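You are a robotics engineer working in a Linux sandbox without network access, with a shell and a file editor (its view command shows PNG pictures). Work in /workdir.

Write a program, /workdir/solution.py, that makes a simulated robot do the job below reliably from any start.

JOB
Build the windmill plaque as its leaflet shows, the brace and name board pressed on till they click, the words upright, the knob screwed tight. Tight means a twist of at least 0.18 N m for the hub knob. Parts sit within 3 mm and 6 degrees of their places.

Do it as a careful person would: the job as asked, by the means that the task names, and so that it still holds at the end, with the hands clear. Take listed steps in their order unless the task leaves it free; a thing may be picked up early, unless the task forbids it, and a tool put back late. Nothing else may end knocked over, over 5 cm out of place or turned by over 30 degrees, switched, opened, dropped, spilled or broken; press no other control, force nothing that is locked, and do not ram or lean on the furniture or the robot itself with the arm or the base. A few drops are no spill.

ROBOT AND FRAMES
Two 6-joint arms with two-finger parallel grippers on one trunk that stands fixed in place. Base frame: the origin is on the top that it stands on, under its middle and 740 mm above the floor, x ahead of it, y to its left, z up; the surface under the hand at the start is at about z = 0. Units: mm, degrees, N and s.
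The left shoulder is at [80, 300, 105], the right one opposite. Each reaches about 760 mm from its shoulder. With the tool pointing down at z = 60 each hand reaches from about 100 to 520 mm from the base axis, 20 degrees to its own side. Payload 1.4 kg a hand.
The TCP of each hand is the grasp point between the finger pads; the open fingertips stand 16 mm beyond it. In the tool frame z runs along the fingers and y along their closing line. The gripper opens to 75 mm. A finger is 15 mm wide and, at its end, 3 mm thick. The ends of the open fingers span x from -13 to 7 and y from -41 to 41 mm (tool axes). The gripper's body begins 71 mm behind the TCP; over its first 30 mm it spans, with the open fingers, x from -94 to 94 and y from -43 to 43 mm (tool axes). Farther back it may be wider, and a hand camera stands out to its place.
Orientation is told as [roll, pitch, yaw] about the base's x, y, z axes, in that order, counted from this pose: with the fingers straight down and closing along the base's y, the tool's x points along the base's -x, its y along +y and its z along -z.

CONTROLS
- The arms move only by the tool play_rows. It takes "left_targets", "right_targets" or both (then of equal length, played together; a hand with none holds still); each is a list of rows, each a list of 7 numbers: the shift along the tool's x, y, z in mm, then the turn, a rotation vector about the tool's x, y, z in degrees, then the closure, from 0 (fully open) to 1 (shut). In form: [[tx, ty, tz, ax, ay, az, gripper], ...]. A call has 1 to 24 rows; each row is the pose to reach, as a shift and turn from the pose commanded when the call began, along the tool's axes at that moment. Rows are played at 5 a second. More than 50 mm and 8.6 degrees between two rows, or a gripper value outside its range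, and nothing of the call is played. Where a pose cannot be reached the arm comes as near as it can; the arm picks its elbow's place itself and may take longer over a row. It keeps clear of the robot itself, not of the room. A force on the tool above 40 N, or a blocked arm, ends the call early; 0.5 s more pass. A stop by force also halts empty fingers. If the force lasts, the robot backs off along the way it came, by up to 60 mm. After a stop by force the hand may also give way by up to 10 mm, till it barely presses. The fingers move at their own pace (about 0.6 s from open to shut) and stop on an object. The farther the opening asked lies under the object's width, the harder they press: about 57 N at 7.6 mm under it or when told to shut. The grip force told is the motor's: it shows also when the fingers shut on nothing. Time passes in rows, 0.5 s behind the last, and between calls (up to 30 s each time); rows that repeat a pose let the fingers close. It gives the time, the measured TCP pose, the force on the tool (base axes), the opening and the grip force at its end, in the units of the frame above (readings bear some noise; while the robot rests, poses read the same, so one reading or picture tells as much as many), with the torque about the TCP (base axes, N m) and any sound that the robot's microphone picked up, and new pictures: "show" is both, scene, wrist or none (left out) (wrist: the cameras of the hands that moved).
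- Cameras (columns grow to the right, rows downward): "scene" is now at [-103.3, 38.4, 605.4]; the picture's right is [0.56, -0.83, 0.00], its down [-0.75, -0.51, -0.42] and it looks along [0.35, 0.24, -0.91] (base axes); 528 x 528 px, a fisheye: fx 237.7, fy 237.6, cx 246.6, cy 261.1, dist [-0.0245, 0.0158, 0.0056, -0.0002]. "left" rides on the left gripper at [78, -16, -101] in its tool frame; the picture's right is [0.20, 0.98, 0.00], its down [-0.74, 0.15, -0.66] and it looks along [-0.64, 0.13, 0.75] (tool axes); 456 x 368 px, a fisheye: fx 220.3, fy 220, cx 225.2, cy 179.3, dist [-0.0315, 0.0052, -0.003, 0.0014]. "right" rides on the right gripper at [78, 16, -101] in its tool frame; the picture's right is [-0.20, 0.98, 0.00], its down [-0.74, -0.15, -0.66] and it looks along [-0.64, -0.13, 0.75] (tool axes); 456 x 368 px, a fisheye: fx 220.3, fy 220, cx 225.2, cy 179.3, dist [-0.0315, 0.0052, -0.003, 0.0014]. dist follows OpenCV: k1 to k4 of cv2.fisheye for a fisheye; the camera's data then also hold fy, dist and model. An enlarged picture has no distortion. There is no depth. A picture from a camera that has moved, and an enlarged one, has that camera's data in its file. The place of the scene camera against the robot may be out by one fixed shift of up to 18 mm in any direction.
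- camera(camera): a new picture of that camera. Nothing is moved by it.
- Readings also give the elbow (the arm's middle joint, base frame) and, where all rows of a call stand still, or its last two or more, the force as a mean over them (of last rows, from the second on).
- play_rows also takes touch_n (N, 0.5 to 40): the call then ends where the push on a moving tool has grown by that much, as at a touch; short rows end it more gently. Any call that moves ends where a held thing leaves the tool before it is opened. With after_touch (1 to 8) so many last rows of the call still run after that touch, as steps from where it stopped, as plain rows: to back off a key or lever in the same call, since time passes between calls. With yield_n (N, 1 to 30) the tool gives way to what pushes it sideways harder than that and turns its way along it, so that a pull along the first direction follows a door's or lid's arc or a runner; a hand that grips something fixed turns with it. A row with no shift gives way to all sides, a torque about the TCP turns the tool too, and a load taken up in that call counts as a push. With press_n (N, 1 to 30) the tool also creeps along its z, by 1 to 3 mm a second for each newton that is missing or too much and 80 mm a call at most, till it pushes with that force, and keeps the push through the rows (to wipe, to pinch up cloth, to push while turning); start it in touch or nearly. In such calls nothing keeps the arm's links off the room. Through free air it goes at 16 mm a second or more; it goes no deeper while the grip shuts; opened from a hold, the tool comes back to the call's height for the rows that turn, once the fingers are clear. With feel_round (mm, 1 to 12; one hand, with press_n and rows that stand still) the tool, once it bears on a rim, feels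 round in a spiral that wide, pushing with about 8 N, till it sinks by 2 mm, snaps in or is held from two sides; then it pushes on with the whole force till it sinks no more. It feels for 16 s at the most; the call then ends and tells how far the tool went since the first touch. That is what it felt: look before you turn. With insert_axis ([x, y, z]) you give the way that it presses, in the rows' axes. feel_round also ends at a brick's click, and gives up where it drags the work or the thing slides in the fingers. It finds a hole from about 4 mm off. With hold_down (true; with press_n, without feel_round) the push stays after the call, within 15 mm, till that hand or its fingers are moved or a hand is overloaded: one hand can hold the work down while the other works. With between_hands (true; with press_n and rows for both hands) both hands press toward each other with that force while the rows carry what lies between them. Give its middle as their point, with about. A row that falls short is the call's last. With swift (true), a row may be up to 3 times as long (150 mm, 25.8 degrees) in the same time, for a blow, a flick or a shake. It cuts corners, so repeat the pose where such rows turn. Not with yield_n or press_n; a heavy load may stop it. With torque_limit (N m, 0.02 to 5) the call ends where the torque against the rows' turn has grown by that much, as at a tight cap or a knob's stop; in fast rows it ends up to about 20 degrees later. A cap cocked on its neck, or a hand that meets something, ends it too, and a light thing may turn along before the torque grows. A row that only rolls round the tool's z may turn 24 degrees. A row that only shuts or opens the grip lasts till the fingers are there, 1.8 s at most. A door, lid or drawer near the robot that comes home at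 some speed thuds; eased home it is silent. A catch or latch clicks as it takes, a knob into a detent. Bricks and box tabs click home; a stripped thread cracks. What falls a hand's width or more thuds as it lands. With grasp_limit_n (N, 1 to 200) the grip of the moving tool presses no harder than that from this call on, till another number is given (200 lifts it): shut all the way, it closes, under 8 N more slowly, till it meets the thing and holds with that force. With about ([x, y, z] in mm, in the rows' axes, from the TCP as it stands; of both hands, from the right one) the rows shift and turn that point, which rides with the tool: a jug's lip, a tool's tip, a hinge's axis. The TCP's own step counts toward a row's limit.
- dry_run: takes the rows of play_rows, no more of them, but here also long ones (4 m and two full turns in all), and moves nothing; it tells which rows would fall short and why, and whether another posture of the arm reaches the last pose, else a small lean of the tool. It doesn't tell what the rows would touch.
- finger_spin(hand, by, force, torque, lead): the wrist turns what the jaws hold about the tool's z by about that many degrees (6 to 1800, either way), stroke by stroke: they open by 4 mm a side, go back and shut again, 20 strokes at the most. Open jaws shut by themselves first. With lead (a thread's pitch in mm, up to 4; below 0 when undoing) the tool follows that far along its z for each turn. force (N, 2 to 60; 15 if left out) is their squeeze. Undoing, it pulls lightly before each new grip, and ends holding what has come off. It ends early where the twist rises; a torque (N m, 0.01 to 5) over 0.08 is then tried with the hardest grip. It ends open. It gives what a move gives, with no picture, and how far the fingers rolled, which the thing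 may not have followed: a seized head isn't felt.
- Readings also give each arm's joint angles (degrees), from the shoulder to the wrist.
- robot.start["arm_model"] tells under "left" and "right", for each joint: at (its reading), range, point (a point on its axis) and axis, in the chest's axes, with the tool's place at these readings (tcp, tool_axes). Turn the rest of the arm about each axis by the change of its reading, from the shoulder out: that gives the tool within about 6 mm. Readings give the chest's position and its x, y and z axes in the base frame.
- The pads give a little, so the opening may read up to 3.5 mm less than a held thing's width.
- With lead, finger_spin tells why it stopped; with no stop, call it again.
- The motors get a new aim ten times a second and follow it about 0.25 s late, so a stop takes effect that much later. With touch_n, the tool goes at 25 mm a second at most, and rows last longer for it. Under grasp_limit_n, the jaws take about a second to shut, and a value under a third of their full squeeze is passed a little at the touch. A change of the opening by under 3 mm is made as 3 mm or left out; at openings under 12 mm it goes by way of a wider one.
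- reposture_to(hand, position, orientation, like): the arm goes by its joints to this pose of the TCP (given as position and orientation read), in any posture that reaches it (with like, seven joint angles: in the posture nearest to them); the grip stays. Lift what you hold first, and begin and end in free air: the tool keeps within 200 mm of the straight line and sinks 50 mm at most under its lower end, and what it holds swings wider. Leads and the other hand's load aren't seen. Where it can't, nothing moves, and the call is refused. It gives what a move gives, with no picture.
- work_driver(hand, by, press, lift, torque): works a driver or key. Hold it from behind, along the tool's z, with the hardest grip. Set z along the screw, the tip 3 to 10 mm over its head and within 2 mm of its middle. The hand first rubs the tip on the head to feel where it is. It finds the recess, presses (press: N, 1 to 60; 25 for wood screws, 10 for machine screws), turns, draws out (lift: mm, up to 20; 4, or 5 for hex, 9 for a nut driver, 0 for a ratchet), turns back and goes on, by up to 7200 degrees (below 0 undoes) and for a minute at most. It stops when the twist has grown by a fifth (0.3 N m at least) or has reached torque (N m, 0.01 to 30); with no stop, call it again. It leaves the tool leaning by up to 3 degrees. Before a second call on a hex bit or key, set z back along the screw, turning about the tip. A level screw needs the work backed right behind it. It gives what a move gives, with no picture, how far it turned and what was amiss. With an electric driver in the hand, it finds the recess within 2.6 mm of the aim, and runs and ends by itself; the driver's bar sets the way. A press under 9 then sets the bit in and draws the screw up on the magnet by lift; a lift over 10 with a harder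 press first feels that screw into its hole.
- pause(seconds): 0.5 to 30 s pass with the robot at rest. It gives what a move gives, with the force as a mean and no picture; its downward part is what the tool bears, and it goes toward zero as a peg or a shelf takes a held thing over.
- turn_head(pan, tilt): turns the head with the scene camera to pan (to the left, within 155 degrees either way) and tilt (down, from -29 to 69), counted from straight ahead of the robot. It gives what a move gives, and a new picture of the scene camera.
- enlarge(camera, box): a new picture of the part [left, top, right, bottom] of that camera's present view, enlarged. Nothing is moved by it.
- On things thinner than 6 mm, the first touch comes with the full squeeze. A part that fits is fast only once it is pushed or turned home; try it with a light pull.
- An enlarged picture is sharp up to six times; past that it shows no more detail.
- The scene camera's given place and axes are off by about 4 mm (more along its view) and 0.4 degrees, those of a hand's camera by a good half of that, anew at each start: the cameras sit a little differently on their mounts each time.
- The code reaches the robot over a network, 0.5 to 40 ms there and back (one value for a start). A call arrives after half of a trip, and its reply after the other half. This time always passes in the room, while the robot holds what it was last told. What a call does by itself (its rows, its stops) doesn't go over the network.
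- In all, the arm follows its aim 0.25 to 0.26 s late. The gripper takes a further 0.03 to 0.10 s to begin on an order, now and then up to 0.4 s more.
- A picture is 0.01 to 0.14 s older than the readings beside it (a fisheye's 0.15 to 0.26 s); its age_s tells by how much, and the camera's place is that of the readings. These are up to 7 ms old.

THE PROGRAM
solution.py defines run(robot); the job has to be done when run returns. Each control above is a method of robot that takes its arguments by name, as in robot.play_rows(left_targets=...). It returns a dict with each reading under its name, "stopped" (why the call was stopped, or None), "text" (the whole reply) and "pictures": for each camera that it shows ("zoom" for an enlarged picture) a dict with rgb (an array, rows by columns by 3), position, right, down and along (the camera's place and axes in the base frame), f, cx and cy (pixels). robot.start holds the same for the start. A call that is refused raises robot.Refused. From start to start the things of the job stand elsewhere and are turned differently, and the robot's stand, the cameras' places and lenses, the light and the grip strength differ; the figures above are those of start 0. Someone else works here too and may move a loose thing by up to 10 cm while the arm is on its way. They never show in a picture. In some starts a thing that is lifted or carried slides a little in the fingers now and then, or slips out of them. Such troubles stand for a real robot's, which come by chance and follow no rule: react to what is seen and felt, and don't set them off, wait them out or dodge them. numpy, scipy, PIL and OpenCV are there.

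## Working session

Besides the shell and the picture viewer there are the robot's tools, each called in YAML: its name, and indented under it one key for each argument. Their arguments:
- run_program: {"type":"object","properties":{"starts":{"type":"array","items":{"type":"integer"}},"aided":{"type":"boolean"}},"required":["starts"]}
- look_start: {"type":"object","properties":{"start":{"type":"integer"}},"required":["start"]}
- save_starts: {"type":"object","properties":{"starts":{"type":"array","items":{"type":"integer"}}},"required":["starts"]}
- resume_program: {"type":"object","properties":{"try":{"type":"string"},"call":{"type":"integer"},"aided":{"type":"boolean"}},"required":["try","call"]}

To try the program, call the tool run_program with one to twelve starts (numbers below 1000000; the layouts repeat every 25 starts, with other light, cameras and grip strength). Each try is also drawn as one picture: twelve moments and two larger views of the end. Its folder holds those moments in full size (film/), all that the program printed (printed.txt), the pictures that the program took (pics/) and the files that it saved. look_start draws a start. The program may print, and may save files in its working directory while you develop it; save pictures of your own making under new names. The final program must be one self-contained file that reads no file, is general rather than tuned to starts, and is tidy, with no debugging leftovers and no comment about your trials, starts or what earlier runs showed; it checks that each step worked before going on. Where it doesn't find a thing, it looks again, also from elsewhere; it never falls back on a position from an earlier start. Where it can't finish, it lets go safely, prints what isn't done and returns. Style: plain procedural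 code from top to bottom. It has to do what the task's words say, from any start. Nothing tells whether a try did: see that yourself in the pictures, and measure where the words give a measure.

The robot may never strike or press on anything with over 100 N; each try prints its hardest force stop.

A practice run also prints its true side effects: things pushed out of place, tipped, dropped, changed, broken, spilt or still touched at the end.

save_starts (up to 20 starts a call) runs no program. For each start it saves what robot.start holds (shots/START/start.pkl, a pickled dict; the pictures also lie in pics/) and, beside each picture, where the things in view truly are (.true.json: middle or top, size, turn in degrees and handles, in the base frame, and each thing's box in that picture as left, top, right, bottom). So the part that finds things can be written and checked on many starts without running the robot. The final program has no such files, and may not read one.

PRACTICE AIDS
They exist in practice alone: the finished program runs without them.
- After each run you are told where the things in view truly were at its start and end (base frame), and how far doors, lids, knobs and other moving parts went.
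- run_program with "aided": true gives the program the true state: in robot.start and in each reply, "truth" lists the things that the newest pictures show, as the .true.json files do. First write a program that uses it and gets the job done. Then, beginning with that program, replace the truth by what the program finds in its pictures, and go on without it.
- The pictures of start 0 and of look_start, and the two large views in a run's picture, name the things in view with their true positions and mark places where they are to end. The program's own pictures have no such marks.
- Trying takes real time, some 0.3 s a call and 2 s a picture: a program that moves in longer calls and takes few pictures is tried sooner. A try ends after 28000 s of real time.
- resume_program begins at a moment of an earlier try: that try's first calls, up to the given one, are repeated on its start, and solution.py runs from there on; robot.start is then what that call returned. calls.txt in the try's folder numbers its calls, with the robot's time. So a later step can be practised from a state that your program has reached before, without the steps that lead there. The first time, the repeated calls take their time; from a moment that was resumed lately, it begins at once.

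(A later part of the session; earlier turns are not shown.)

```bash
cd /workdir; cat dev/src/80_task*
```

```text
# ---------------------------------------------------------------- building

# How far above its seat each kind first meets what it goes on.
LEAD = {"leg": PEG_TOP, "brace": PEG_TOP - BAR_HEIGHT, "name board": PEG_TOP - BAR_HEIGHT,
        "wheel": SCREW_TOP - HUB_TOP, "red sail": 10.0, "silver sail": 10.0, "cover": 23.0, "knob": 12.5}
POST_HEIGHT = 16.0
# The knob's thread: its length and its pitch, the turn that starts it, and the twist (N m) that it is tightened with.
THREAD, PITCH, FIRST_STROKE, TWIST = 6.5, 1.0, -80.0, 0.35
MOVES_PER_PART = 30


def leg_seat(side):
    way = UPPER_PEG - LOWER_PEG
    yaw = side * math.degrees(math.atan2(way[1], way[0]))
    return shift(LOWER_PEG[0], side * LOWER_PEG[1]) @ turn(z=yaw) @ shift(-LEG_HOLES[0])


def sail_seat(angle):
    return shift(HUB_X, 0, HUB_TOP + WHEEL_DISC) @ turn(z=angle) @ shift(SAIL_RADIUS)


# The leaflet's steps: the kind, and for each part of it the seats that it may take, in the plaque's axes.
STEPS = [("leg", [[leg_seat(1)], [leg_seat(-1)]]),
         ("brace", [[shift(UPPER_PEG[0], 0, BAR_HEIGHT) @ turn(z=yaw) for yaw in (90, -90)]]),
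         ("name board", [[shift(LOWER_PEG[0], 0, BAR_HEIGHT) @ turn(z=-90)]]),
         ("wheel", [[shift(HUB_X, 0, HUB_TOP) @ turn(z=yaw) for yaw in range(0, 360, 90)]]),
         ("red sail", [[sail_seat(angle)] for angle in range(0, 360, 90)]),
         ("silver sail", [[sail_seat(angle)] for angle in range(45, 360, 90)]),
         ("cover", [[shift(HUB_X, 0, 47.0) @ turn(z=yaw) for yaw in range(0, 360, 60)]]),
         ("knob", [[shift(HUB_X, 0, 57.5) @ turn(z=yaw) for yaw in range(0, 360, 60)]])]
FOCUS = {"leg": [[-75, 0, 0], [0, 0, 0]], "brace": [[-45, 0, 0], [45, 0, 0]], "name board": [[-65, 0, 0], [65, 0, 0]],
         "wheel": [[-30, -30, 0], [30, 30, 0], [30, -30, 0], [-30, 30, 0]],
         "red sail": [[-80, 0, 0], [45, 0, 0]], "silver sail": [[-80, 0, 0], [45, 0, 0]],
         "cover": [[-30, -30, 0], [30, 30, 0], [30, -30, 0], [-30, 30, 0]], "knob": [[0, 0, -20], [0, 0, 30]]}


def seat_pose(cell, kind, seat):
    """Where a seat is; those of the sails go with the wheel, which has some play on its post."""
    pose = cell["plaque"]["pose"]
    if "sail" in kind:
        wheel = mounted(cell, "wheel")
        pose = wheel["pose"] @ inv(wheel["seat"])
    return pose @ seat


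def refit_mounted(cell, shot, part, doubt):
    """Fits a mounted part anew; gives how far it is off its seat."""
    trial = {**part, "spread": doubt}
    fit({**shot, "spread": FIXED}, [trial], [cell["plaque"], *(other for other in cell["mounted"] if other is not part)], [trial])
    if sure(trial):
        part.update(pose=trial["pose"], sits=inv(cell["plaque"]["pose"]) @ trial["pose"])
    part.update(seen=trial["seen"], match=trial["match"])
    return gap(seat_pose(cell, part["kind"], part["seat"]), part["pose"])


def sight(cell, hand, seat):
    """Looks at the load and its seat; gives the tool's pose at which the load is home."""
    arm, kind = cell["arms"][hand], cell["arms"][hand]["load"]
    check_held(cell, hand)
    poses = tool_now(cell, hand) @ arm["grip"], seat_pose(cell, kind, seat)
    shot = look(cell, hand, np.vstack([carry(pose, FOCUS[kind]) for pose in poses]))
    see_load(cell, hand, shot)
    for wheel in cell["mounted"] if "sail" in kind else ():
        if wheel["kind"] == "wheel":
            wheel["pose"] = cell["plaque"]["pose"] @ wheel["seat"] @ turn(z=heading(inv(wheel["seat"]) @ wheel["sits"]))
            off = refit_mounted(cell, shot, wheel, spread(0.6, 0.6, 0.5, 0.1, 0.1, 0.8))
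            note("wheel", off, wheel["seen"], wheel["match"])  # dbg
    note("off seat", gap(seat_pose(cell, kind, seat), shot["pose"] @ inv(arm["mount"]) @ arm["grip"]))  # dbg
    return seat_pose(cell, kind, seat) @ inv(arm["grip"])


def load_off(cell, hand, home):
    """How far the load is from where it is with the tool at home."""
    grip = cell["arms"][hand]["grip"]
    return (tool_now(cell, hand) @ grip - home @ grip)[:3, 3]


def lower(cell, hand, home, start, end):
    """Lowers the load step by step between two heights over its seat, and stops where it bears on something."""
    for height in np.linspace(start, end, math.ceil((start - end) / 6) + 1)[1:]:
        reply = glide(cell, hand, shift(z=height) @ home, 3.0, 0.0)
        note("down", height, load_off(cell, hand, home), reply[hand + "_force"], cell["heard"])  # dbg
        if reply["stopped"] or load_off(cell, hand, home)[2] > height + 6:
            return


def stir_in(cell, hand, home, entry):
    """Sinks the load onto the tops of its pegs in spirals, so that it slides on; tells whether it has."""
    arm = cell["arms"][hand]
    for top in (entry, entry - 2):
        poses = []
        for i, (x, y) in enumerate(np.resize(circle(1.0, sides=6), (20, 2))):
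            radius = 3.0 - 0.12 * i
            poses.append(nudged(home, np.array([radius * x, radius * y, top - 0.1 * i, 0, 0, math.sin(0.9 * i)])))
        if play(cell, hand, [told_for(arm, pose) for pose in poses], 0.0)["stopped"]:
            return False
    glide(cell, hand, shift(z=entry - 5) @ home, 0.5, 0.0)
    note("stirred", load_off(cell, hand, home), cell["reading"][hand + "_force"])  # dbg
    return load_off(cell, hand, home)[2] < entry - 2.8


def feel_for_seat(cell, hand, seat, home, entry, depth=0.0):
    """Tries the likeliest places, one after the other, till the load sinks onto its seat.

    A picture tells least along the line of sight, so the tries spread that way first.
    """
    ray = unit(home[:3, 3] - (home @ cell["arms"][hand]["mount"])[:3, 3])[:2]
    places = np.mgrid[-6:6.1:0.5, -6:6.1:0.5].reshape(2, -1).T
    doubt = np.linalg.inv(0.7 * np.eye(2) + 3 * np.outer(ray, ray))
    chances = (1 + ((places @ doubt) * places).sum(axis=1) / 4) ** -3.0
    catches = expit((1.6 - cdist(places, places)) / 0.3)
    for _ in range(12):
        glide(cell, hand, shift(z=entry + 5) @ home, 8.0)
        home = sight(cell, hand, seat)
        aimed = shift(*places[np.argmax(catches @ chances)]) @ home
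        settle(cell, hand, shift(z=entry + 3) @ aimed, 0.9)
        place = load_off(cell, hand, home)[:2]
        note("try", (aimed - home)[:2, 3], place)  # dbg
        if stir_in(cell, hand, aimed, entry):
            lower(cell, hand, aimed, entry - 5, depth - 3)
            home = sight(cell, hand, seat)
            if load_off(cell, hand, home)[2] < depth + 3.5:
                return home
        chances *= 1 - 0.8 * catches[np.argmin(np.linalg.norm(places - place, axis=1))]
        glide(cell, hand, shift(z=entry + 5 - load_off(cell, hand, home)[2]) @ tool_now(cell, hand), 5.0, 0.0)
    raise Trouble(f"the {cell['arms'][hand]['load']} does not go onto its seat")


def press_home(cell, hand):
    """Presses the load down, a little harder each time, till it has clicked."""
    tool = tool_now(cell, hand)
    for depth in range(6, 25, 3):
        clicked = "snap" in cell["heard"]
        reply = glide(cell, hand, shift(z=-depth) @ tool, 3.0, 0.0)
        note("press", depth, load_off(cell, hand, tool), reply[hand + "_force"], cell["heard"])  # dbg
        if clicked or reply["stopped"]:
            break
    if "snap" not in cell["heard"]:
        raise Trouble(f"the {cell['arms'][hand]['load']} does not click")


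def insert(cell, hand, seat):
    """Puts the load on its seat, lets go, and checks that it sits there."""
    arm, kind = cell["arms"][hand], cell["arms"][hand]["load"]
    entry = LEAD[kind]
    travel(cell, hand, leaning_out(arm, shift(z=entry + 22) @ seat_pose(cell, kind, seat) @ inv(arm["grip"])))
    home = sight(cell, hand, seat)
    keep("insert", cell, hand, seat)  # dbg
    if kind == "wheel":
        settle(cell, hand, shift(z=entry + 4) @ home, 1.5)
        home, entry = sight(cell, hand, seat), POST_HEIGHT
        settle(cell, hand, shift(z=LEAD[kind] + 2) @ home)
        lower(cell, hand, home, LEAD[kind] + 2, LEAD[kind] - 10)
    cell["heard"] = ""
    depth = THREAD if kind == "knob" else 0.0
    feel_for_seat(cell, hand, seat, home, entry, depth)
    if kind in ("brace", "name board"):
        press_home(cell, hand)
    part = {**thing(kind, shift(z=depth) @ seat_pose(cell, kind, seat), FIXED), "seat": seat}
    part["sits"] = inv(cell["plaque"]["pose"]) @ part["pose"]
    cell["mounted"].append(part)
    arm["load"] = None
    if kind == "knob":
        swivel(cell, hand, shift(z=-2.5) @ part["pose"], arm["grip"], FIRST_STROKE)
    let_go(cell, hand, kind)
    shot = look(cell, hand, corners_of(part))
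    keep("verify", cell, shot, part)  # dbg
    off = refit_mounted(cell, shot, part, spread(1.5, 1.5, 1.0, 2, 2, 2)) - [0, 0, depth, 0, 0, 0]
    note("verify", kind, part["seen"], part["match"], off)  # dbg
    if "snap" not in cell["heard"] and not (sure(part) and np.abs(off / [2.5, 2.5, 2.5, 3.5, 3.5, 4.5]).max() < 1):
        cell["mounted"].pop()
        cell["loose"].append({**part, "merit": 0.0, "sharp": 0.0})
        raise Trouble(f"the {kind} does not sit right")


def mounted(cell, kind):
    return next(part for part in cell["mounted"] if part["kind"] == kind)


def swivel(cell, hand, pose, grip, angle, **options):
    """Turns the hand about a pose's axis, from where it is to this angle."""
    arm = cell["arms"][hand]
    start = heading(inv(pose) @ tool_now(cell, hand) @ grip)
    angles = np.linspace(start, angle, math.ceil(abs(angle - start) / 6) + 2)[1:]
    poses = [told_for(arm, pose @ turn(z=each) @ inv(grip)) for each in angles]
    return play(cell, hand, line(arm["aim"], poses[0], 10.0) + poses[1:] + poses[-1:], 0.0, **options)


def reach_round(cell, hand, part, grip):
    """Brings the opened fingers down around a part on the hub."""
    arm = cell["arms"][hand]
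    cell["failed"][hand].append(part["pose"] @ inv(grip))
    set_fingers(cell, hand, HOLDS[part["kind"]][0] + GAPE)
    travel(cell, hand, over(arm, part["pose"] @ inv(grip)))
    look(cell, hand)
    settle(cell, hand, over(arm, part["pose"] @ inv(grip), 25.0), 2.0)
    look(cell, hand)
    settle(cell, hand, part["pose"] @ inv(grip))


def tighten(cell):
    """Screws the knob down stroke by stroke, till it has twice stood the twist with its foot on the cover."""
    keep("tighten", cell)  # dbg
    knob = mounted(cell, "knob")
    hand, grip, stroke = turning_plan(cell, knob, range(-30, -151, -20))
    reach_round(cell, hand, knob, grip)
    stood = 0
    for _ in range(math.ceil(1.5 * THREAD / PITCH * 360 / -stroke)):
        shot = look(cell, hand, corners_of(knob))
        height = refit_mounted(cell, shot, knob, spread(0.3, 0.3, 1.0, 0.1, 0.1, 0.1))[2]
        knob["sits"] = shift(z=np.clip(height, 0.0, THREAD)) @ knob["seat"]
        set_plaque(cell, cell["plaque"]["pose"])
        settle(cell, hand, knob["pose"] @ inv(grip))
        set_fingers(cell, hand, 0.0)
        check_held(cell, hand, "knob")
        reply = swivel(cell, hand, shift(z=-1.5) @ knob["pose"], grip, stroke, torque_limit=TWIST)
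        firm = "torque" in (reply["stopped"] or "") or reply[hand + "_wrist_torque"][2] > TWIST - 0.05
        stood = stood + 1 if firm and height < 2.5 else 0
        note("stroke", height, knob["seen"], knob["match"], heading(inv(knob["pose"]) @ tool_now(cell, hand) @ grip), reply[hand + "_wrist_torque"], firm, cell["heard"])  # dbg
        if stood == 2:
            cell["tight"] = True
            let_go(cell, hand, "knob")
            return
        set_fingers(cell, hand, HOLDS["knob"][0] + GAPE)
        swivel(cell, hand, knob["pose"], grip, 0.0)
    raise Trouble("the knob does not get tight")


def sails_turned(cell, hand):
    """How far the sails stand turned about the hub."""
    hub = cell["plaque"]["pose"] @ shift(HUB_X, 0, HUB_TOP + WHEEL_DISC)
    shot = look(cell, hand)
    keep("sails", cell, shot)  # dbg
    sails = thing("sails", hub, spread(0.4, 0.4, 0.3, 0.1, 0.1, 3.0), ALL_SAILS)
    fit({**shot, "spread": FIXED}, [sails], [mounted(cell, "cover"), mounted(cell, "knob")], [sails])
    note("sails", sails["seen"], sails["match"], gap(hub, sails["pose"]))  # dbg
    if not sure(sails, 0.4):
        raise Trouble("the sails are not to be seen")
    return heading(inv(cell["plaque"]["pose"]) @ sails["pose"])


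def straighten(cell):
    """Tightening drags the wheel round within its play on the post; turning the cover back takes it along."""
    keep("straighten", cell)  # dbg
    cover = mounted(cell, "cover")
    hand, grip, stroke = turning_plan(cell, cover, [20])
    reach_round(cell, hand, cover, grip)
    set_fingers(cell, hand, 0.0)
    check_held(cell, hand, "cover")
    angle = 0.0
    while abs(turned := sails_turned(cell, hand)) > 0.6 and abs(angle) < stroke:
        angle -= np.clip(turned, -3.0, 3.0)
        swivel(cell, hand, cover["pose"], grip, angle)
    let_go(cell, hand, "cover")
    cell["straight"] = True


def choose(cell, kind, seats):
    """The part to take next, the hand, the grip, and the seat or else the spot to take it to."""
    plans = []
    parts = [part for part in cell["loose"] if part["kind"] == kind]
    for part in parts:
        cost, hand, grip, seat = direct_plan(cell, part, seats)
        if kind == "knob" and on_a_step(cell, kind, part["pose"], 0.0):
            cost, hand = math.inf, None
        plans.append((cost - 6 * ("examined" in part) - 8 * ("relayed" in part), part, hand, grip, seat, None))
    for part in parts:
        if min(plan[0] for plan in plans) > 15:
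            cost, hand, grip, spot = relay_plan(cell, part, seats)
            plans.append((cost + 12 - 6 * ("examined" in part) + 20 * ("relayed" in part), part, hand, grip, None, spot))
    plan = min(plans, key=lambda plan: plan[0])
    note("plan", kind, [round(p[0], 1) for p in plans], plan[1]["pose"][:3, 3], plan[2], "relay" if plan[4] is None else "direct")  # dbg
    return plan[1:]


def reconsider(cell, kind):
    """Where no hand seems to get at any part of a kind: looks at them closely, and then for others."""
    parts = [part for part in cell["loose"] if part["kind"] == kind]
    for part in parts:
        if "examined" not in part and (hand := go_and_see(cell, part["pose"][:3, 3])):
            examine(cell, hand, part)
            return
    strike(cell, *parts)
    raise Trouble(f"no hand gets at the {kind}")


def advance(cell, kind, seats):
    """Takes one step towards filling one of the seats with a part of this kind."""
    keep("advance", cell)  # dbg
    for hand in HANDS:
        if abs(width_now(cell, hand) - HOLDS[kind][0] - GAPE) > 2:
            set_fingers(cell, hand, HOLDS[kind][0] + GAPE)
    hunt(cell, kind)
    part, hand, grip, seat, spot = choose(cell, kind, seats)
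    if hand is None:
        reconsider(cell, kind)
        return
    tool = part["pose"] @ inv(grip)
    cell["failed"][hand].append(tool)
    travel(cell, hand, over(cell["arms"][hand], tool))
    if "examined" not in part:
        examine(cell, hand, part)
    else:
        pick(cell, hand, part, grip)
        if seat is None:
            put_down(cell, hand, spot)
        else:
            insert(cell, hand, seat)
            cell["failed"] = {hand: [] for hand in HANDS}
            return
    cell["failed"][hand].pop()


def open_places(cell):
    """The kind and the seats of each place that is still to be filled, in the leaflet's order."""
    taken = [part["seat"] for part in cell["mounted"]]
    return [(kind, seats) for kind, places in STEPS for seats in places
            if not any(np.array_equal(seat, other) for seat in seats for other in taken)]


def new_cell(robot):
    cell = {"robot": robot, "reading": robot.start, "gains": {name: np.ones(3) for name in (*HANDS, "scene")},
            "mounted": [], "loose": [], "arms": {}, "unseen": {paint: 1.0 for paint in ("black", "red", "white")},
            "heard": "", "upset": False, "trouble": "no way was found", "permits": {},
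            "tight": False, "straight": False,
            "failed": {hand: [] for hand in HANDS}}
    for hand in HANDS:
        tool = told_tool(robot.start, hand)
        camera = picture(robot.start["pictures"][hand], cell["gains"][hand])["pose"]
        cell["arms"][hand] = {"hand": hand, "error": np.zeros(len(ERROR_SIZES)), "spread": np.diag(ERROR_SIZES ** 2),
                              "mount": inv(tool) @ camera, "mount spread": spread(2.5, 2.5, 2.5, 0.25, 0.25, 0.25),
                              "looked from": tool, "aim": tool, "closure": 0.0, "load": None, "resting": False,
                              "knows its way": False}
    return cell


def next_move(cell):
    """Does what comes next: clearing up after trouble, getting to know the table, or a step of the leaflet."""
    strangers = [hand for hand in HANDS if not cell["arms"][hand]["knows its way"]]
    if cell["upset"]:
        for hand in HANDS:
            recover(cell, hand)
        cell["upset"] = False
    elif "plaque" not in cell:
        survey(cell)
    elif strangers:
        get_bearings(cell, strangers[0])
    elif places := open_places(cell):
        advance(cell, places[0][0], [seat for kind, seats in places if kind == places[0][0] for seat in seats])
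    elif not cell["tight"]:
        tighten(cell)
    else:
        straighten(cell)


def tried(cell, step, *arguments):
    """Whether a step went through; if not, the hands have to clear up next."""
    try:
        step(cell, *arguments)
    except (Trouble, cell["robot"].Refused, np.linalg.LinAlgError) as trouble:
        note("TROUBLE", trouble)  # dbg
        cell["upset"], cell["trouble"] = True, str(trouble)
        return False
    return True


def clear_hand(cell, hand):
    recover(cell, hand)
    rest(cell, hand)


def run(robot):
    cell = new_cell(robot)
    moves = []
    while not cell["straight"] and moves.count(len(cell["mounted"])) < MOVES_PER_PART:
        moves.append(len(cell["mounted"]))
        tried(cell, next_move)
        if DBG.get("stop"): return  # dbg
    if open_places(cell):
        print(f"Not mounted: {', '.join(kind for kind, _ in open_places(cell))} ({cell['trouble']}).")
    for hand in HANDS:
        if not any(tried(cell, clear_hand, hand) for _ in range(3)):
            print(f"The {hand} hand is not drawn back ({cell['trouble']}).")
```

```bash
cd /workdir; cat dev/src/00_head.py dev/src/05_dbg.py dev/src/25_kit.py dev/src/40_arm.py dev/src/99_dbg.py
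```

```text
"""Builds the windmill plaque: legs, brace, name board, wheel, red sails, silver sails, cover, knob.

The arms' readings are off by centimetres, so the mat and the plaque serve as landmarks: in every picture the
outlines of solid models are fitted to the edges seen, which places the camera, the parts and what the hand holds.
Lengths are in mm and angles in degrees.
"""
import itertools
import math
import re

import cv2
import numpy as np
from scipy.linalg import block_diag
from scipy.ndimage import gaussian_filter1d, maximum_filter1d
from scipy.spatial.distance import cdist
from scipy.spatial.transform import Rotation
from scipy.special import expit


class Trouble(Exception):
    """A step that did not work and has to be tried anew."""


import pickle, copy, os, time, gzip, glob
DBG = {"n": 0, "calls": 0, "file": None, "on": os.path.basename(os.getcwd()) != "dev", "t": time.time(), "truth": {}, "last": (None, 2)}
np.set_printoptions(suppress=True, precision=2, linewidth=200)


def note(*a):
    text = " ".join("%.2f" % x if isinstance(x, float) else str(x) for x in a)
    if DBG["on"]:
        DBG["file"] = DBG["file"] or open("log.txt", "w")
        print("[%d]" % DBG["calls"], text, file=DBG["file"], flush=True)
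    elif DBG.get("say"):
        print(text)


def packed(x):
    if isinstance(x, dict):
        if "paints" in x:
            return {k: v for k, v in x.items() if k not in ("paints", "rgb")}
        if "planes" in x:
            for k, v in BODY.items():
                if v is x: return "BODY:" + k
        return {k: packed(v) for k, v in x.items() if k not in ("robot", "pictures", "truth")}
    return type(x)(packed(v) for v in x) if isinstance(x, (list, tuple)) else x


def unpacked(x, folder=None):
    if isinstance(x, str) and x.startswith("BODY:"): return BODY[x[5:]]
    if isinstance(x, dict):
        if "png" in x or "src" in x:
            q = {k: v for k, v in x.items() if k != "png"}
            if "src" in x: q["src"] = (x["src"][0] or folder, x["src"][1])
            q["rgb"] = (cv2.imdecode(x["png"], 1) if "png" in x else cv2.imread(sorted(glob.glob(q["src"][0] + "/pics/*.png"), key=lambda f: int(os.path.basename(f).split("_")[0]))[q["src"][1]])[..., ::-1]).astype(np.float32)
            q["paints"] = paints(q["rgb"], np.array(x.get("gains", np.ones(3))))
            return q
        return {k: unpacked(v, folder) for k, v in x.items()}
    return type(x)(unpacked(v, folder) for v in x) if isinstance(x, (list, tuple)) else x


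def raw_kept(f):
    data = open(f, "rb").read()
    return pickle.loads(gzip.decompress(data) if data[:2] == b"\x1f\x8b" else data)


def kept(f):
    a, t = raw_kept(f)
    return unpacked(a, os.path.dirname(os.path.dirname(f))), t


def keep(name, *args):
    if DBG["on"]:
        os.makedirs("keep", exist_ok=True)
        DBG["n"] += 1
        open("keep/%04d_%04d_%s.pkl" % (DBG["calls"], DBG["n"], name), "wb").write(gzip.compress(pickle.dumps((packed(args), DBG["truth"])), 1))


def thaw(robot, run, call, name):
    a, _ = kept(sorted(glob.glob("/workdir/runs/%s/keep/%04d_*_%s.pkl" % (run, call, name)))[0])
    a[0]["robot"] = robot
    if "permits" not in a[0]: a[0].update(permits={}, failed={h: [] for h in HANDS})
    for k in ("tight", "straight"): a[0].setdefault(k, False)
    DBG["calls"], DBG["last"] = call, (None, len(robot.start.get("pictures") or ()) - 1)
    return a


def record(control, arguments, reply):
    DBG["calls"] += 1
    if time.time() - DBG["t"] > 3000: raise RuntimeError("wall clock")
    DBG["last"] = (None, DBG["last"][1] + len(reply.get("pictures") or ()))
    if "truth" in reply and reply.get("pictures"): DBG["truth"] = reply["truth"]
    if DBG["on"]:
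        with open("replies.pkl", "ab") as f:
            pickle.dump((DBG["calls"], control, arguments, {k: v for k, v in reply.items() if k != "pictures"}), f)


# ---------------------------------------------------------------- the kit

MAT_TOP = 9.0
MAT_HALF = np.array([170.0, 430.0])
PLAQUE_TOP = 25.0
PLAQUE_HALF = np.array([150.0, 115.0])
UPPER_PEG, LOWER_PEG = np.array([-78.0, 34.0]), np.array([-126.0, 47.0])
PEG_TOP = 20.0
HUB_X, HUB_TOP, SCREW_TOP = 40.0, 30.0, 70.0
BAR_HEIGHT = 12.0
LEG_HOLES = (-60.4, -10.67)
WHEEL_DISC, BOSS_TOP = 5.0, 16.0
SAIL_RADIUS = 59.7
# The words on the name board, over 105 by 14 mm.
WORDS = ["########..###....#######..####...###......###....###..###.###.###.###.",
         ".###..##..###....###..##...###..####......##......##..###...#..##...#.",
         ".###.#....####...###.###...####.####......##......##..###.##...##.....",
         ".#####...##.##...######....####.####......###.....##..######...#####..",
         ".###.#...######..###.##....#.#######......###....###..###......##.....",
         ".###....##...##..###.###...#.###.###......###..#####..###......##...##",
         "####...###..#########.###.###.##.###.....############.####....########"]


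def mat_body():
    pieces = [prism(rectangle(-MAT_HALF[0], MAT_HALF[0], -MAT_HALF[1], MAT_HALF[1]), -0.05, 0.0, "green")]
    pieces += [drawn([[x, -405], [x, 405]], 0.0, "grid") for x in range(-160, 161, 40)]
    pieces += [drawn([[-158, y], [158, y]], 0.0, "grid") for y in range(-390, 411, 40)]
    return shape(pieces)


def leaflet_body():
    return shape([prism(rectangle(0, 4, -212, 212), 0.0, 303.0, "white", turn(y=29.4))])


def fittings():
    """The pegs, the hub, its square post and its screw."""
    pieces = [lathe([(3, 0.1), (3, PEG_TOP - 1.3), (1.7, PEG_TOP)], "wood", x, side * y, 12)
              for x, y in (UPPER_PEG, LOWER_PEG) for side in (1, -1)]
    pieces.append(lathe([(20, 0.1), (20, HUB_TOP - 1), (19, HUB_TOP)], "black", HUB_X))
    pieces.append(loft([at_height(rectangle(HUB_X - half, HUB_X + half, -half, half), z)
                        for half, z in ((7, HUB_TOP + 0.1), (7, 43.8), (5, 45.8))], "wood"))
    pieces.append(lathe([(3, 45.9), (3, SCREW_TOP - 1.2), (1.8, SCREW_TOP)], "steel", HUB_X, sides=12))
    return pieces


def plaque_body():
    """The origin is the middle of its face; x points from the pegs to the hub."""
    grooves = [drawn([[-148, y], [148, y]], 0.0, "groove") for y in (-57.72, 0.0, 57.72)]
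    return shape([prism(rectangle(-150, 150, -115, 115), -14.0, 0.0, "white"), *grooves, *fittings()])


def bar_body(length, width, paint, holes=()):
    pieces = [prism(rectangle(-length / 2, length / 2, -width / 2, width / 2), 0.0, BAR_HEIGHT, paint)]
    return shape(pieces + [drawn(circle(3.6, x, sides=16)[np.r_[:16, 0]], BAR_HEIGHT, "hole") for x in holes])


def wheel_body():
    pieces = pierced(circle(82, sides=48), circle(74.6, sides=24), 0.0, WHEEL_DISC, "black", "black")
    square, eighth = circle(7.35 * math.sqrt(2), sides=4), turn(z=45)[:2, :2]
    pieces += pierced(circle(28) @ eighth.T, square @ eighth.T, 0.0, WHEEL_DISC, "black", "hole")
    pieces[-5]["edges"] = pieces[-5]["edges"][:4]
    pieces += pierced(circle(13.5) @ eighth.T, square @ eighth.T, WHEEL_DISC, BOSS_TOP, "black", "hole")
    pieces[-5]["edges"] = pieces[-5]["edges"][4:]
    arc = np.radians(np.linspace(11.8, 33.2, 4))
    wedge = np.vstack([[13.5, 5.6], 27.4 * np.c_[np.cos(arc), np.sin(arc)]])
    for angle in range(0, 360, 45):
        pieces.append(prism(rectangle(26, 76, -2.95, 2.95), 0.15, WHEEL_DISC - 0.1, "black", turn(z=angle)))
        pieces.append(prism(wedge, WHEEL_DISC + 0.1, 15.5, "black", turn(z=angle)))
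        x, y, _ = carry(turn(z=angle), [22, 0, 0])
        pieces.append(lathe([(2, WHEEL_DISC + 0.1), (2, 11.8), (0.4, 13.4)], "wood", x, y, 8))
    return shape(pieces)


def sail_pieces(paint, pose=np.eye(4)):
    """The origin is under its middle; x points from the stem to the blade."""
    corner = np.radians(np.linspace(0, 109, 5))
    half = np.vstack([np.c_[41 + 4 * np.cos(corner), 22.3 + 4 * np.sin(corner)], [-1.0, 12.0]])
    blade = prism(np.vstack([half, half[::-1] * [1, -1]]), -0.75, 0.75, paint, pose @ shift(z=12.9) @ turn(x=12))
    return [prism(rectangle(-45, 31, -5, 5), 0.0, BAR_HEIGHT, paint, pose), blade]


def cover_body():
    rim = circle(3.75, sides=16)[np.r_[:16, 0]]
    return shape([lathe([(28, 0), (28, 9.3), (26.5, 10.5)], "white", sides=48), drawn(rim, 10.5, "hole")])


def knob_body():
    foot = lathe([(10, 0), (10, 4)], "black")
    return shape([foot, lathe([(11.2, 4), (14, 8.8), (14, 19.4), (13, 22.2), (6.4, 29)], "black")])


# For each kind: its solid, its colour, and the turn after which its outline repeats.
KINDS = {"mat": (mat_body(), "green", 180), "plaque": (plaque_body(), "white", 180),
         "leaflet": (leaflet_body(), "white", 360),
         "leg": (bar_body(150, 14, "black", LEG_HOLES), "black", 180),
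         "brace": (bar_body(90, 14, "black"), "black", 180),
         "name board": (bar_body(130, 28, "red"), "red", 180),
         "wheel": (wheel_body(), "black", 45),
         "red sail": (shape(sail_pieces("red")), "red", 360),
         "silver sail": (shape(sail_pieces("white")), "white", 360),
         "cover": (cover_body(), "white", 1), "knob": (knob_body(), "black", 1)}
BODY, PAINT, PERIOD = ({kind: entry[i] for kind, entry in KINDS.items()} for i in range(3))
PARTS = list(KINDS)[3:]
SKIN = {kind: skin(BODY[kind]) for kind in PARTS}
FITTINGS = shape(fittings())
ALL_SAILS = shape([piece for angle in range(0, 360, 45)
                   for piece in sail_pieces("white" if angle % 90 else "red", turn(z=angle) @ shift(SAIL_RADIUS))])
MAT_RIM = {**BODY["mat"], "sharp": BODY["mat"]["paint"] != "grid"}


# ---------------------------------------------------------------- the arms' geometry

HANDS = ("left", "right")
SIDE = {"left": 1.0, "right": -1.0}
OTHER = {"left": "right", "right": "left"}
DOWN = np.diag([-1.0, 1.0, -1.0, 1.0])
# With the upper arm upright and the tool down: a point on each joint's axis, the axis, and the tool.
JOINT_POINTS = np.array([[60, 0, 64], [80, 0, 105], [80, 0, 369], [325, 0, 429], [325, 0, 355], [325, 0, 320]], float)
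JOINT_AXES = np.array([[0, 0, -1], [0, 1, 0], [0, 1, 0], [0, 1, 0], [1, 0, 0], [0, 0, 1]], float)
JOINT_ZERO = np.array([0, 0, 90, 90, 90, 0], float)
JOINT_LOW = np.array([-148, -88, 2, -88, 2, -118], float)
JOINT_HIGH = np.array([173, 118, 175, 88, 178, 118], float)
TOOL_ZERO = shift(281.0, 0.0, 188.7) @ DOWN


def chain(hand, joints):
    """The joints' points and axes, and the tool's pose, at these joint angles."""
    mirror = np.array([SIDE[hand], 1.0, SIDE[hand]])
    pose = shift(0.0, 300.0 * SIDE[hand], 0.0)
    points, axes = [], []
    for point, axis, angle in zip(JOINT_POINTS, JOINT_AXES * mirror, joints - JOINT_ZERO):
        points.append(carry(pose, point))
        axes.append(pose[:3, :3] @ axis)
        pose = pose @ shift(*point) @ turn(*(axis * angle)) @ shift(*-point)
    return np.array(points), np.array(axes), pose @ TOOL_ZERO


def joints_for(hand, tool):
    """The elbow-up joint angles for a tool pose, or None where it is too far away."""
    side = SIDE[hand]
    wrist = carry(tool, [-44.0, 0.0, -166.3]) - [60.0, 300.0 * side, 105.0]
    swing = math.atan2(wrist[1], wrist[0])
    local = turn(z=-math.degrees(swing))[:3, :3] @ tool[:3, :3] @ DOWN[:3, :3]
    pitch = math.atan2(local[0, 2], local[2, 2])
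    sway = -math.asin(np.clip(local[1, 2], -1, 1))
    roll = math.atan2(local[1, 0], local[1, 1])
    out = math.hypot(wrist[0], wrist[1]) - 20.0 + 74.0 * math.sin(pitch)
    rise = wrist[2] + 74.0 * math.cos(pitch)
    upper, fore, crook = 264.0, math.hypot(245.0, 60.0), math.atan2(60.0, 245.0)
    span = math.hypot(out, rise)
    if not 40.0 < span < upper + fore:
        return None
    shoulder = math.atan2(out, rise) - math.acos((upper ** 2 + span ** 2 - fore ** 2) / (2 * upper * span))
    elbow = math.acos((span ** 2 - upper ** 2 - fore ** 2) / (2 * upper * fore)) + crook - math.pi / 2
    return JOINT_ZERO + np.degrees([-side * swing, shoulder, elbow, pitch - shoulder - elbow, side * sway, side * roll])


# An arm's error: six joint offsets, the shift and the tilt of its base, and a nudge that holds only near one pose.
ERROR_SIZES = np.array([2.2] * 6 + [12.0, 12.0, 1.5, 0.15, 0.15] + [1.2] * 3 + [0.3] * 3)
LOCAL = slice(11, 17)


def base_error(error):
    return shift(*error[6:9]) @ turn(*error[9:11])


def tool_at(arm, joints, error=None):
    """Where the tool truly is at these joint readings."""
    error = arm["error"] if error is None else error
    return nudged(base_error(error) @ chain(arm["hand"], joints + error[:6])[2], error[LOCAL])


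def readings_for(arm, tool):
    """The joint readings at which the tool truly has this pose, or None."""
    error = arm["error"]
    joints = joints_for(arm["hand"], inv(base_error(error)) @ nudged(tool, -error[LOCAL]))
    return None if joints is None else joints - error[:6]


def told_tool(reading, hand):
    pose = shift(*reading[hand + "_position"])
    pose[:3, :3] = Rotation.from_euler("xyz", reading[hand + "_orientation"], degrees=True).as_matrix()
    return pose @ DOWN


def joints_now(cell, hand):
    joints = joints_for(hand, told_tool(cell["reading"], hand))
    return np.delete(np.array(cell["reading"][hand + "_joint angles"], float), 2) if joints is None else joints


def tool_now(cell, hand):
    return tool_at(cell["arms"][hand], joints_now(cell, hand))


def width_now(cell, hand):
    return cell["reading"][hand + "_width"]


# A finger's cross sections in the tool's axes: z, the span in x, and the thickness.
FINGER = [(-52.0, -51.7, 5.6, 23.9), (-13.0, -29.2, 5.3, 7.7), (16.0, -8.3, 4.5, 2.9)]
FINGERTIP = np.array([-1.9, 0.0, 16.0])
FULL_OPENING = 75.0


def finger_pieces(width, sections):
    pieces = []
    for side in (1, -1):
        rings = [at_height(rectangle(x0, x1, *sorted([side * (width / 2 + 0.36), side * (width / 2 + thickness)])), z)
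                 for z, x0, x1, thickness in sections]
        pieces += [loft(pair, "black") for pair in zip(rings, rings[1:])]
    return pieces


def fingers_body(width):
    """The fingers, with only those edges that show as their outline."""
    pieces = finger_pieces(width, FINGER)
    for piece in pieces:
        piece["edges"] = piece["edges"][piece["edges"][:, :2, 2].max(axis=1) > FINGER[0][0]]
    body = shape(pieces)
    body["sharp"][:] = False
    return body


def gripper_body(width):
    return shape([*finger_pieces(width, [(-75.0, -60.0, 8.0, 26.0), *FINGER]),
                  prism(rectangle(-95, 20, -50, 50), -200.0, -64.0, "black")])


def gripper_points(width):
    """Points all over the lower side of the hand, in the tool's axes."""
    z = np.array([16, 11, 5, -3, -13, -26, -39, -52.0])
    x0, x1, thickness = (np.interp(z, *np.array(FINGER).T[[0, i]]) for i in (1, 2, 3))
    fingers = [np.c_[x0 + share * (x1 - x0), side * (width / 2 + outer * thickness), z]
               for share in (0, 0.25, 0.5, 0.75, 1) for side in (1, -1) for outer in (0, 1)]
    body = itertools.product(np.linspace(-94, 94, 9), (-43, -15, 15, 43), (-71, -120))
    return np.vstack([*fingers, list(body), at_height(circle(50, -44, sides=8), -200)])


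def stand_pieces():
    """The arms' feet and the pole of the scene camera."""
    pieces = [lathe([(44, 0), (44, 55)], "black", 8, sides=12), rod([8, 0, 50], [-120, 0, 500], 24)]
    for y in (300, -300):
        pieces += [prism(rectangle(25, 95, y - 100, y + 100), 0.0, 8.0, "black"),
                   lathe([(48, 0), (48, 140)], "black", 62, y, 12)]
    return pieces


def arm_pieces(cell, hand, joints):
    arm = cell["arms"][hand]
    points, _, tool = chain(hand, joints + arm["error"][:6])
    points, tool = carry(base_error(arm["error"]), points), base_error(arm["error"]) @ tool
    crook = points[2] + 60 * unit(np.cross(points[3] - points[2], np.cross(UP, points[3] - points[0])))
    return [rod(points[1], points[2], 45), rod(points[2], crook, 50), rod(crook, points[3], 45),
            rod(points[3], points[4], 45), rod(points[4], carry(tool, [-44, 0, -100]), 45),
            prism(rectangle(-95, 100, -62, 62), -125.0, -50.0, "black", tool),
            *[prism(rectangle(-45, 6, y - 15, y + 15), -50.0, 16.0, "black", tool)
              for y in np.array([1, -1]) * (width_now(cell, hand) / 2 + 10)]]




plain_run = run


def run(robot):
    try:
        plain_run(robot)
    except Exception:
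        import traceback
        note("CRASH", traceback.format_exc()[-900:].replace("\n", " | "))
        print("CRASH")
```

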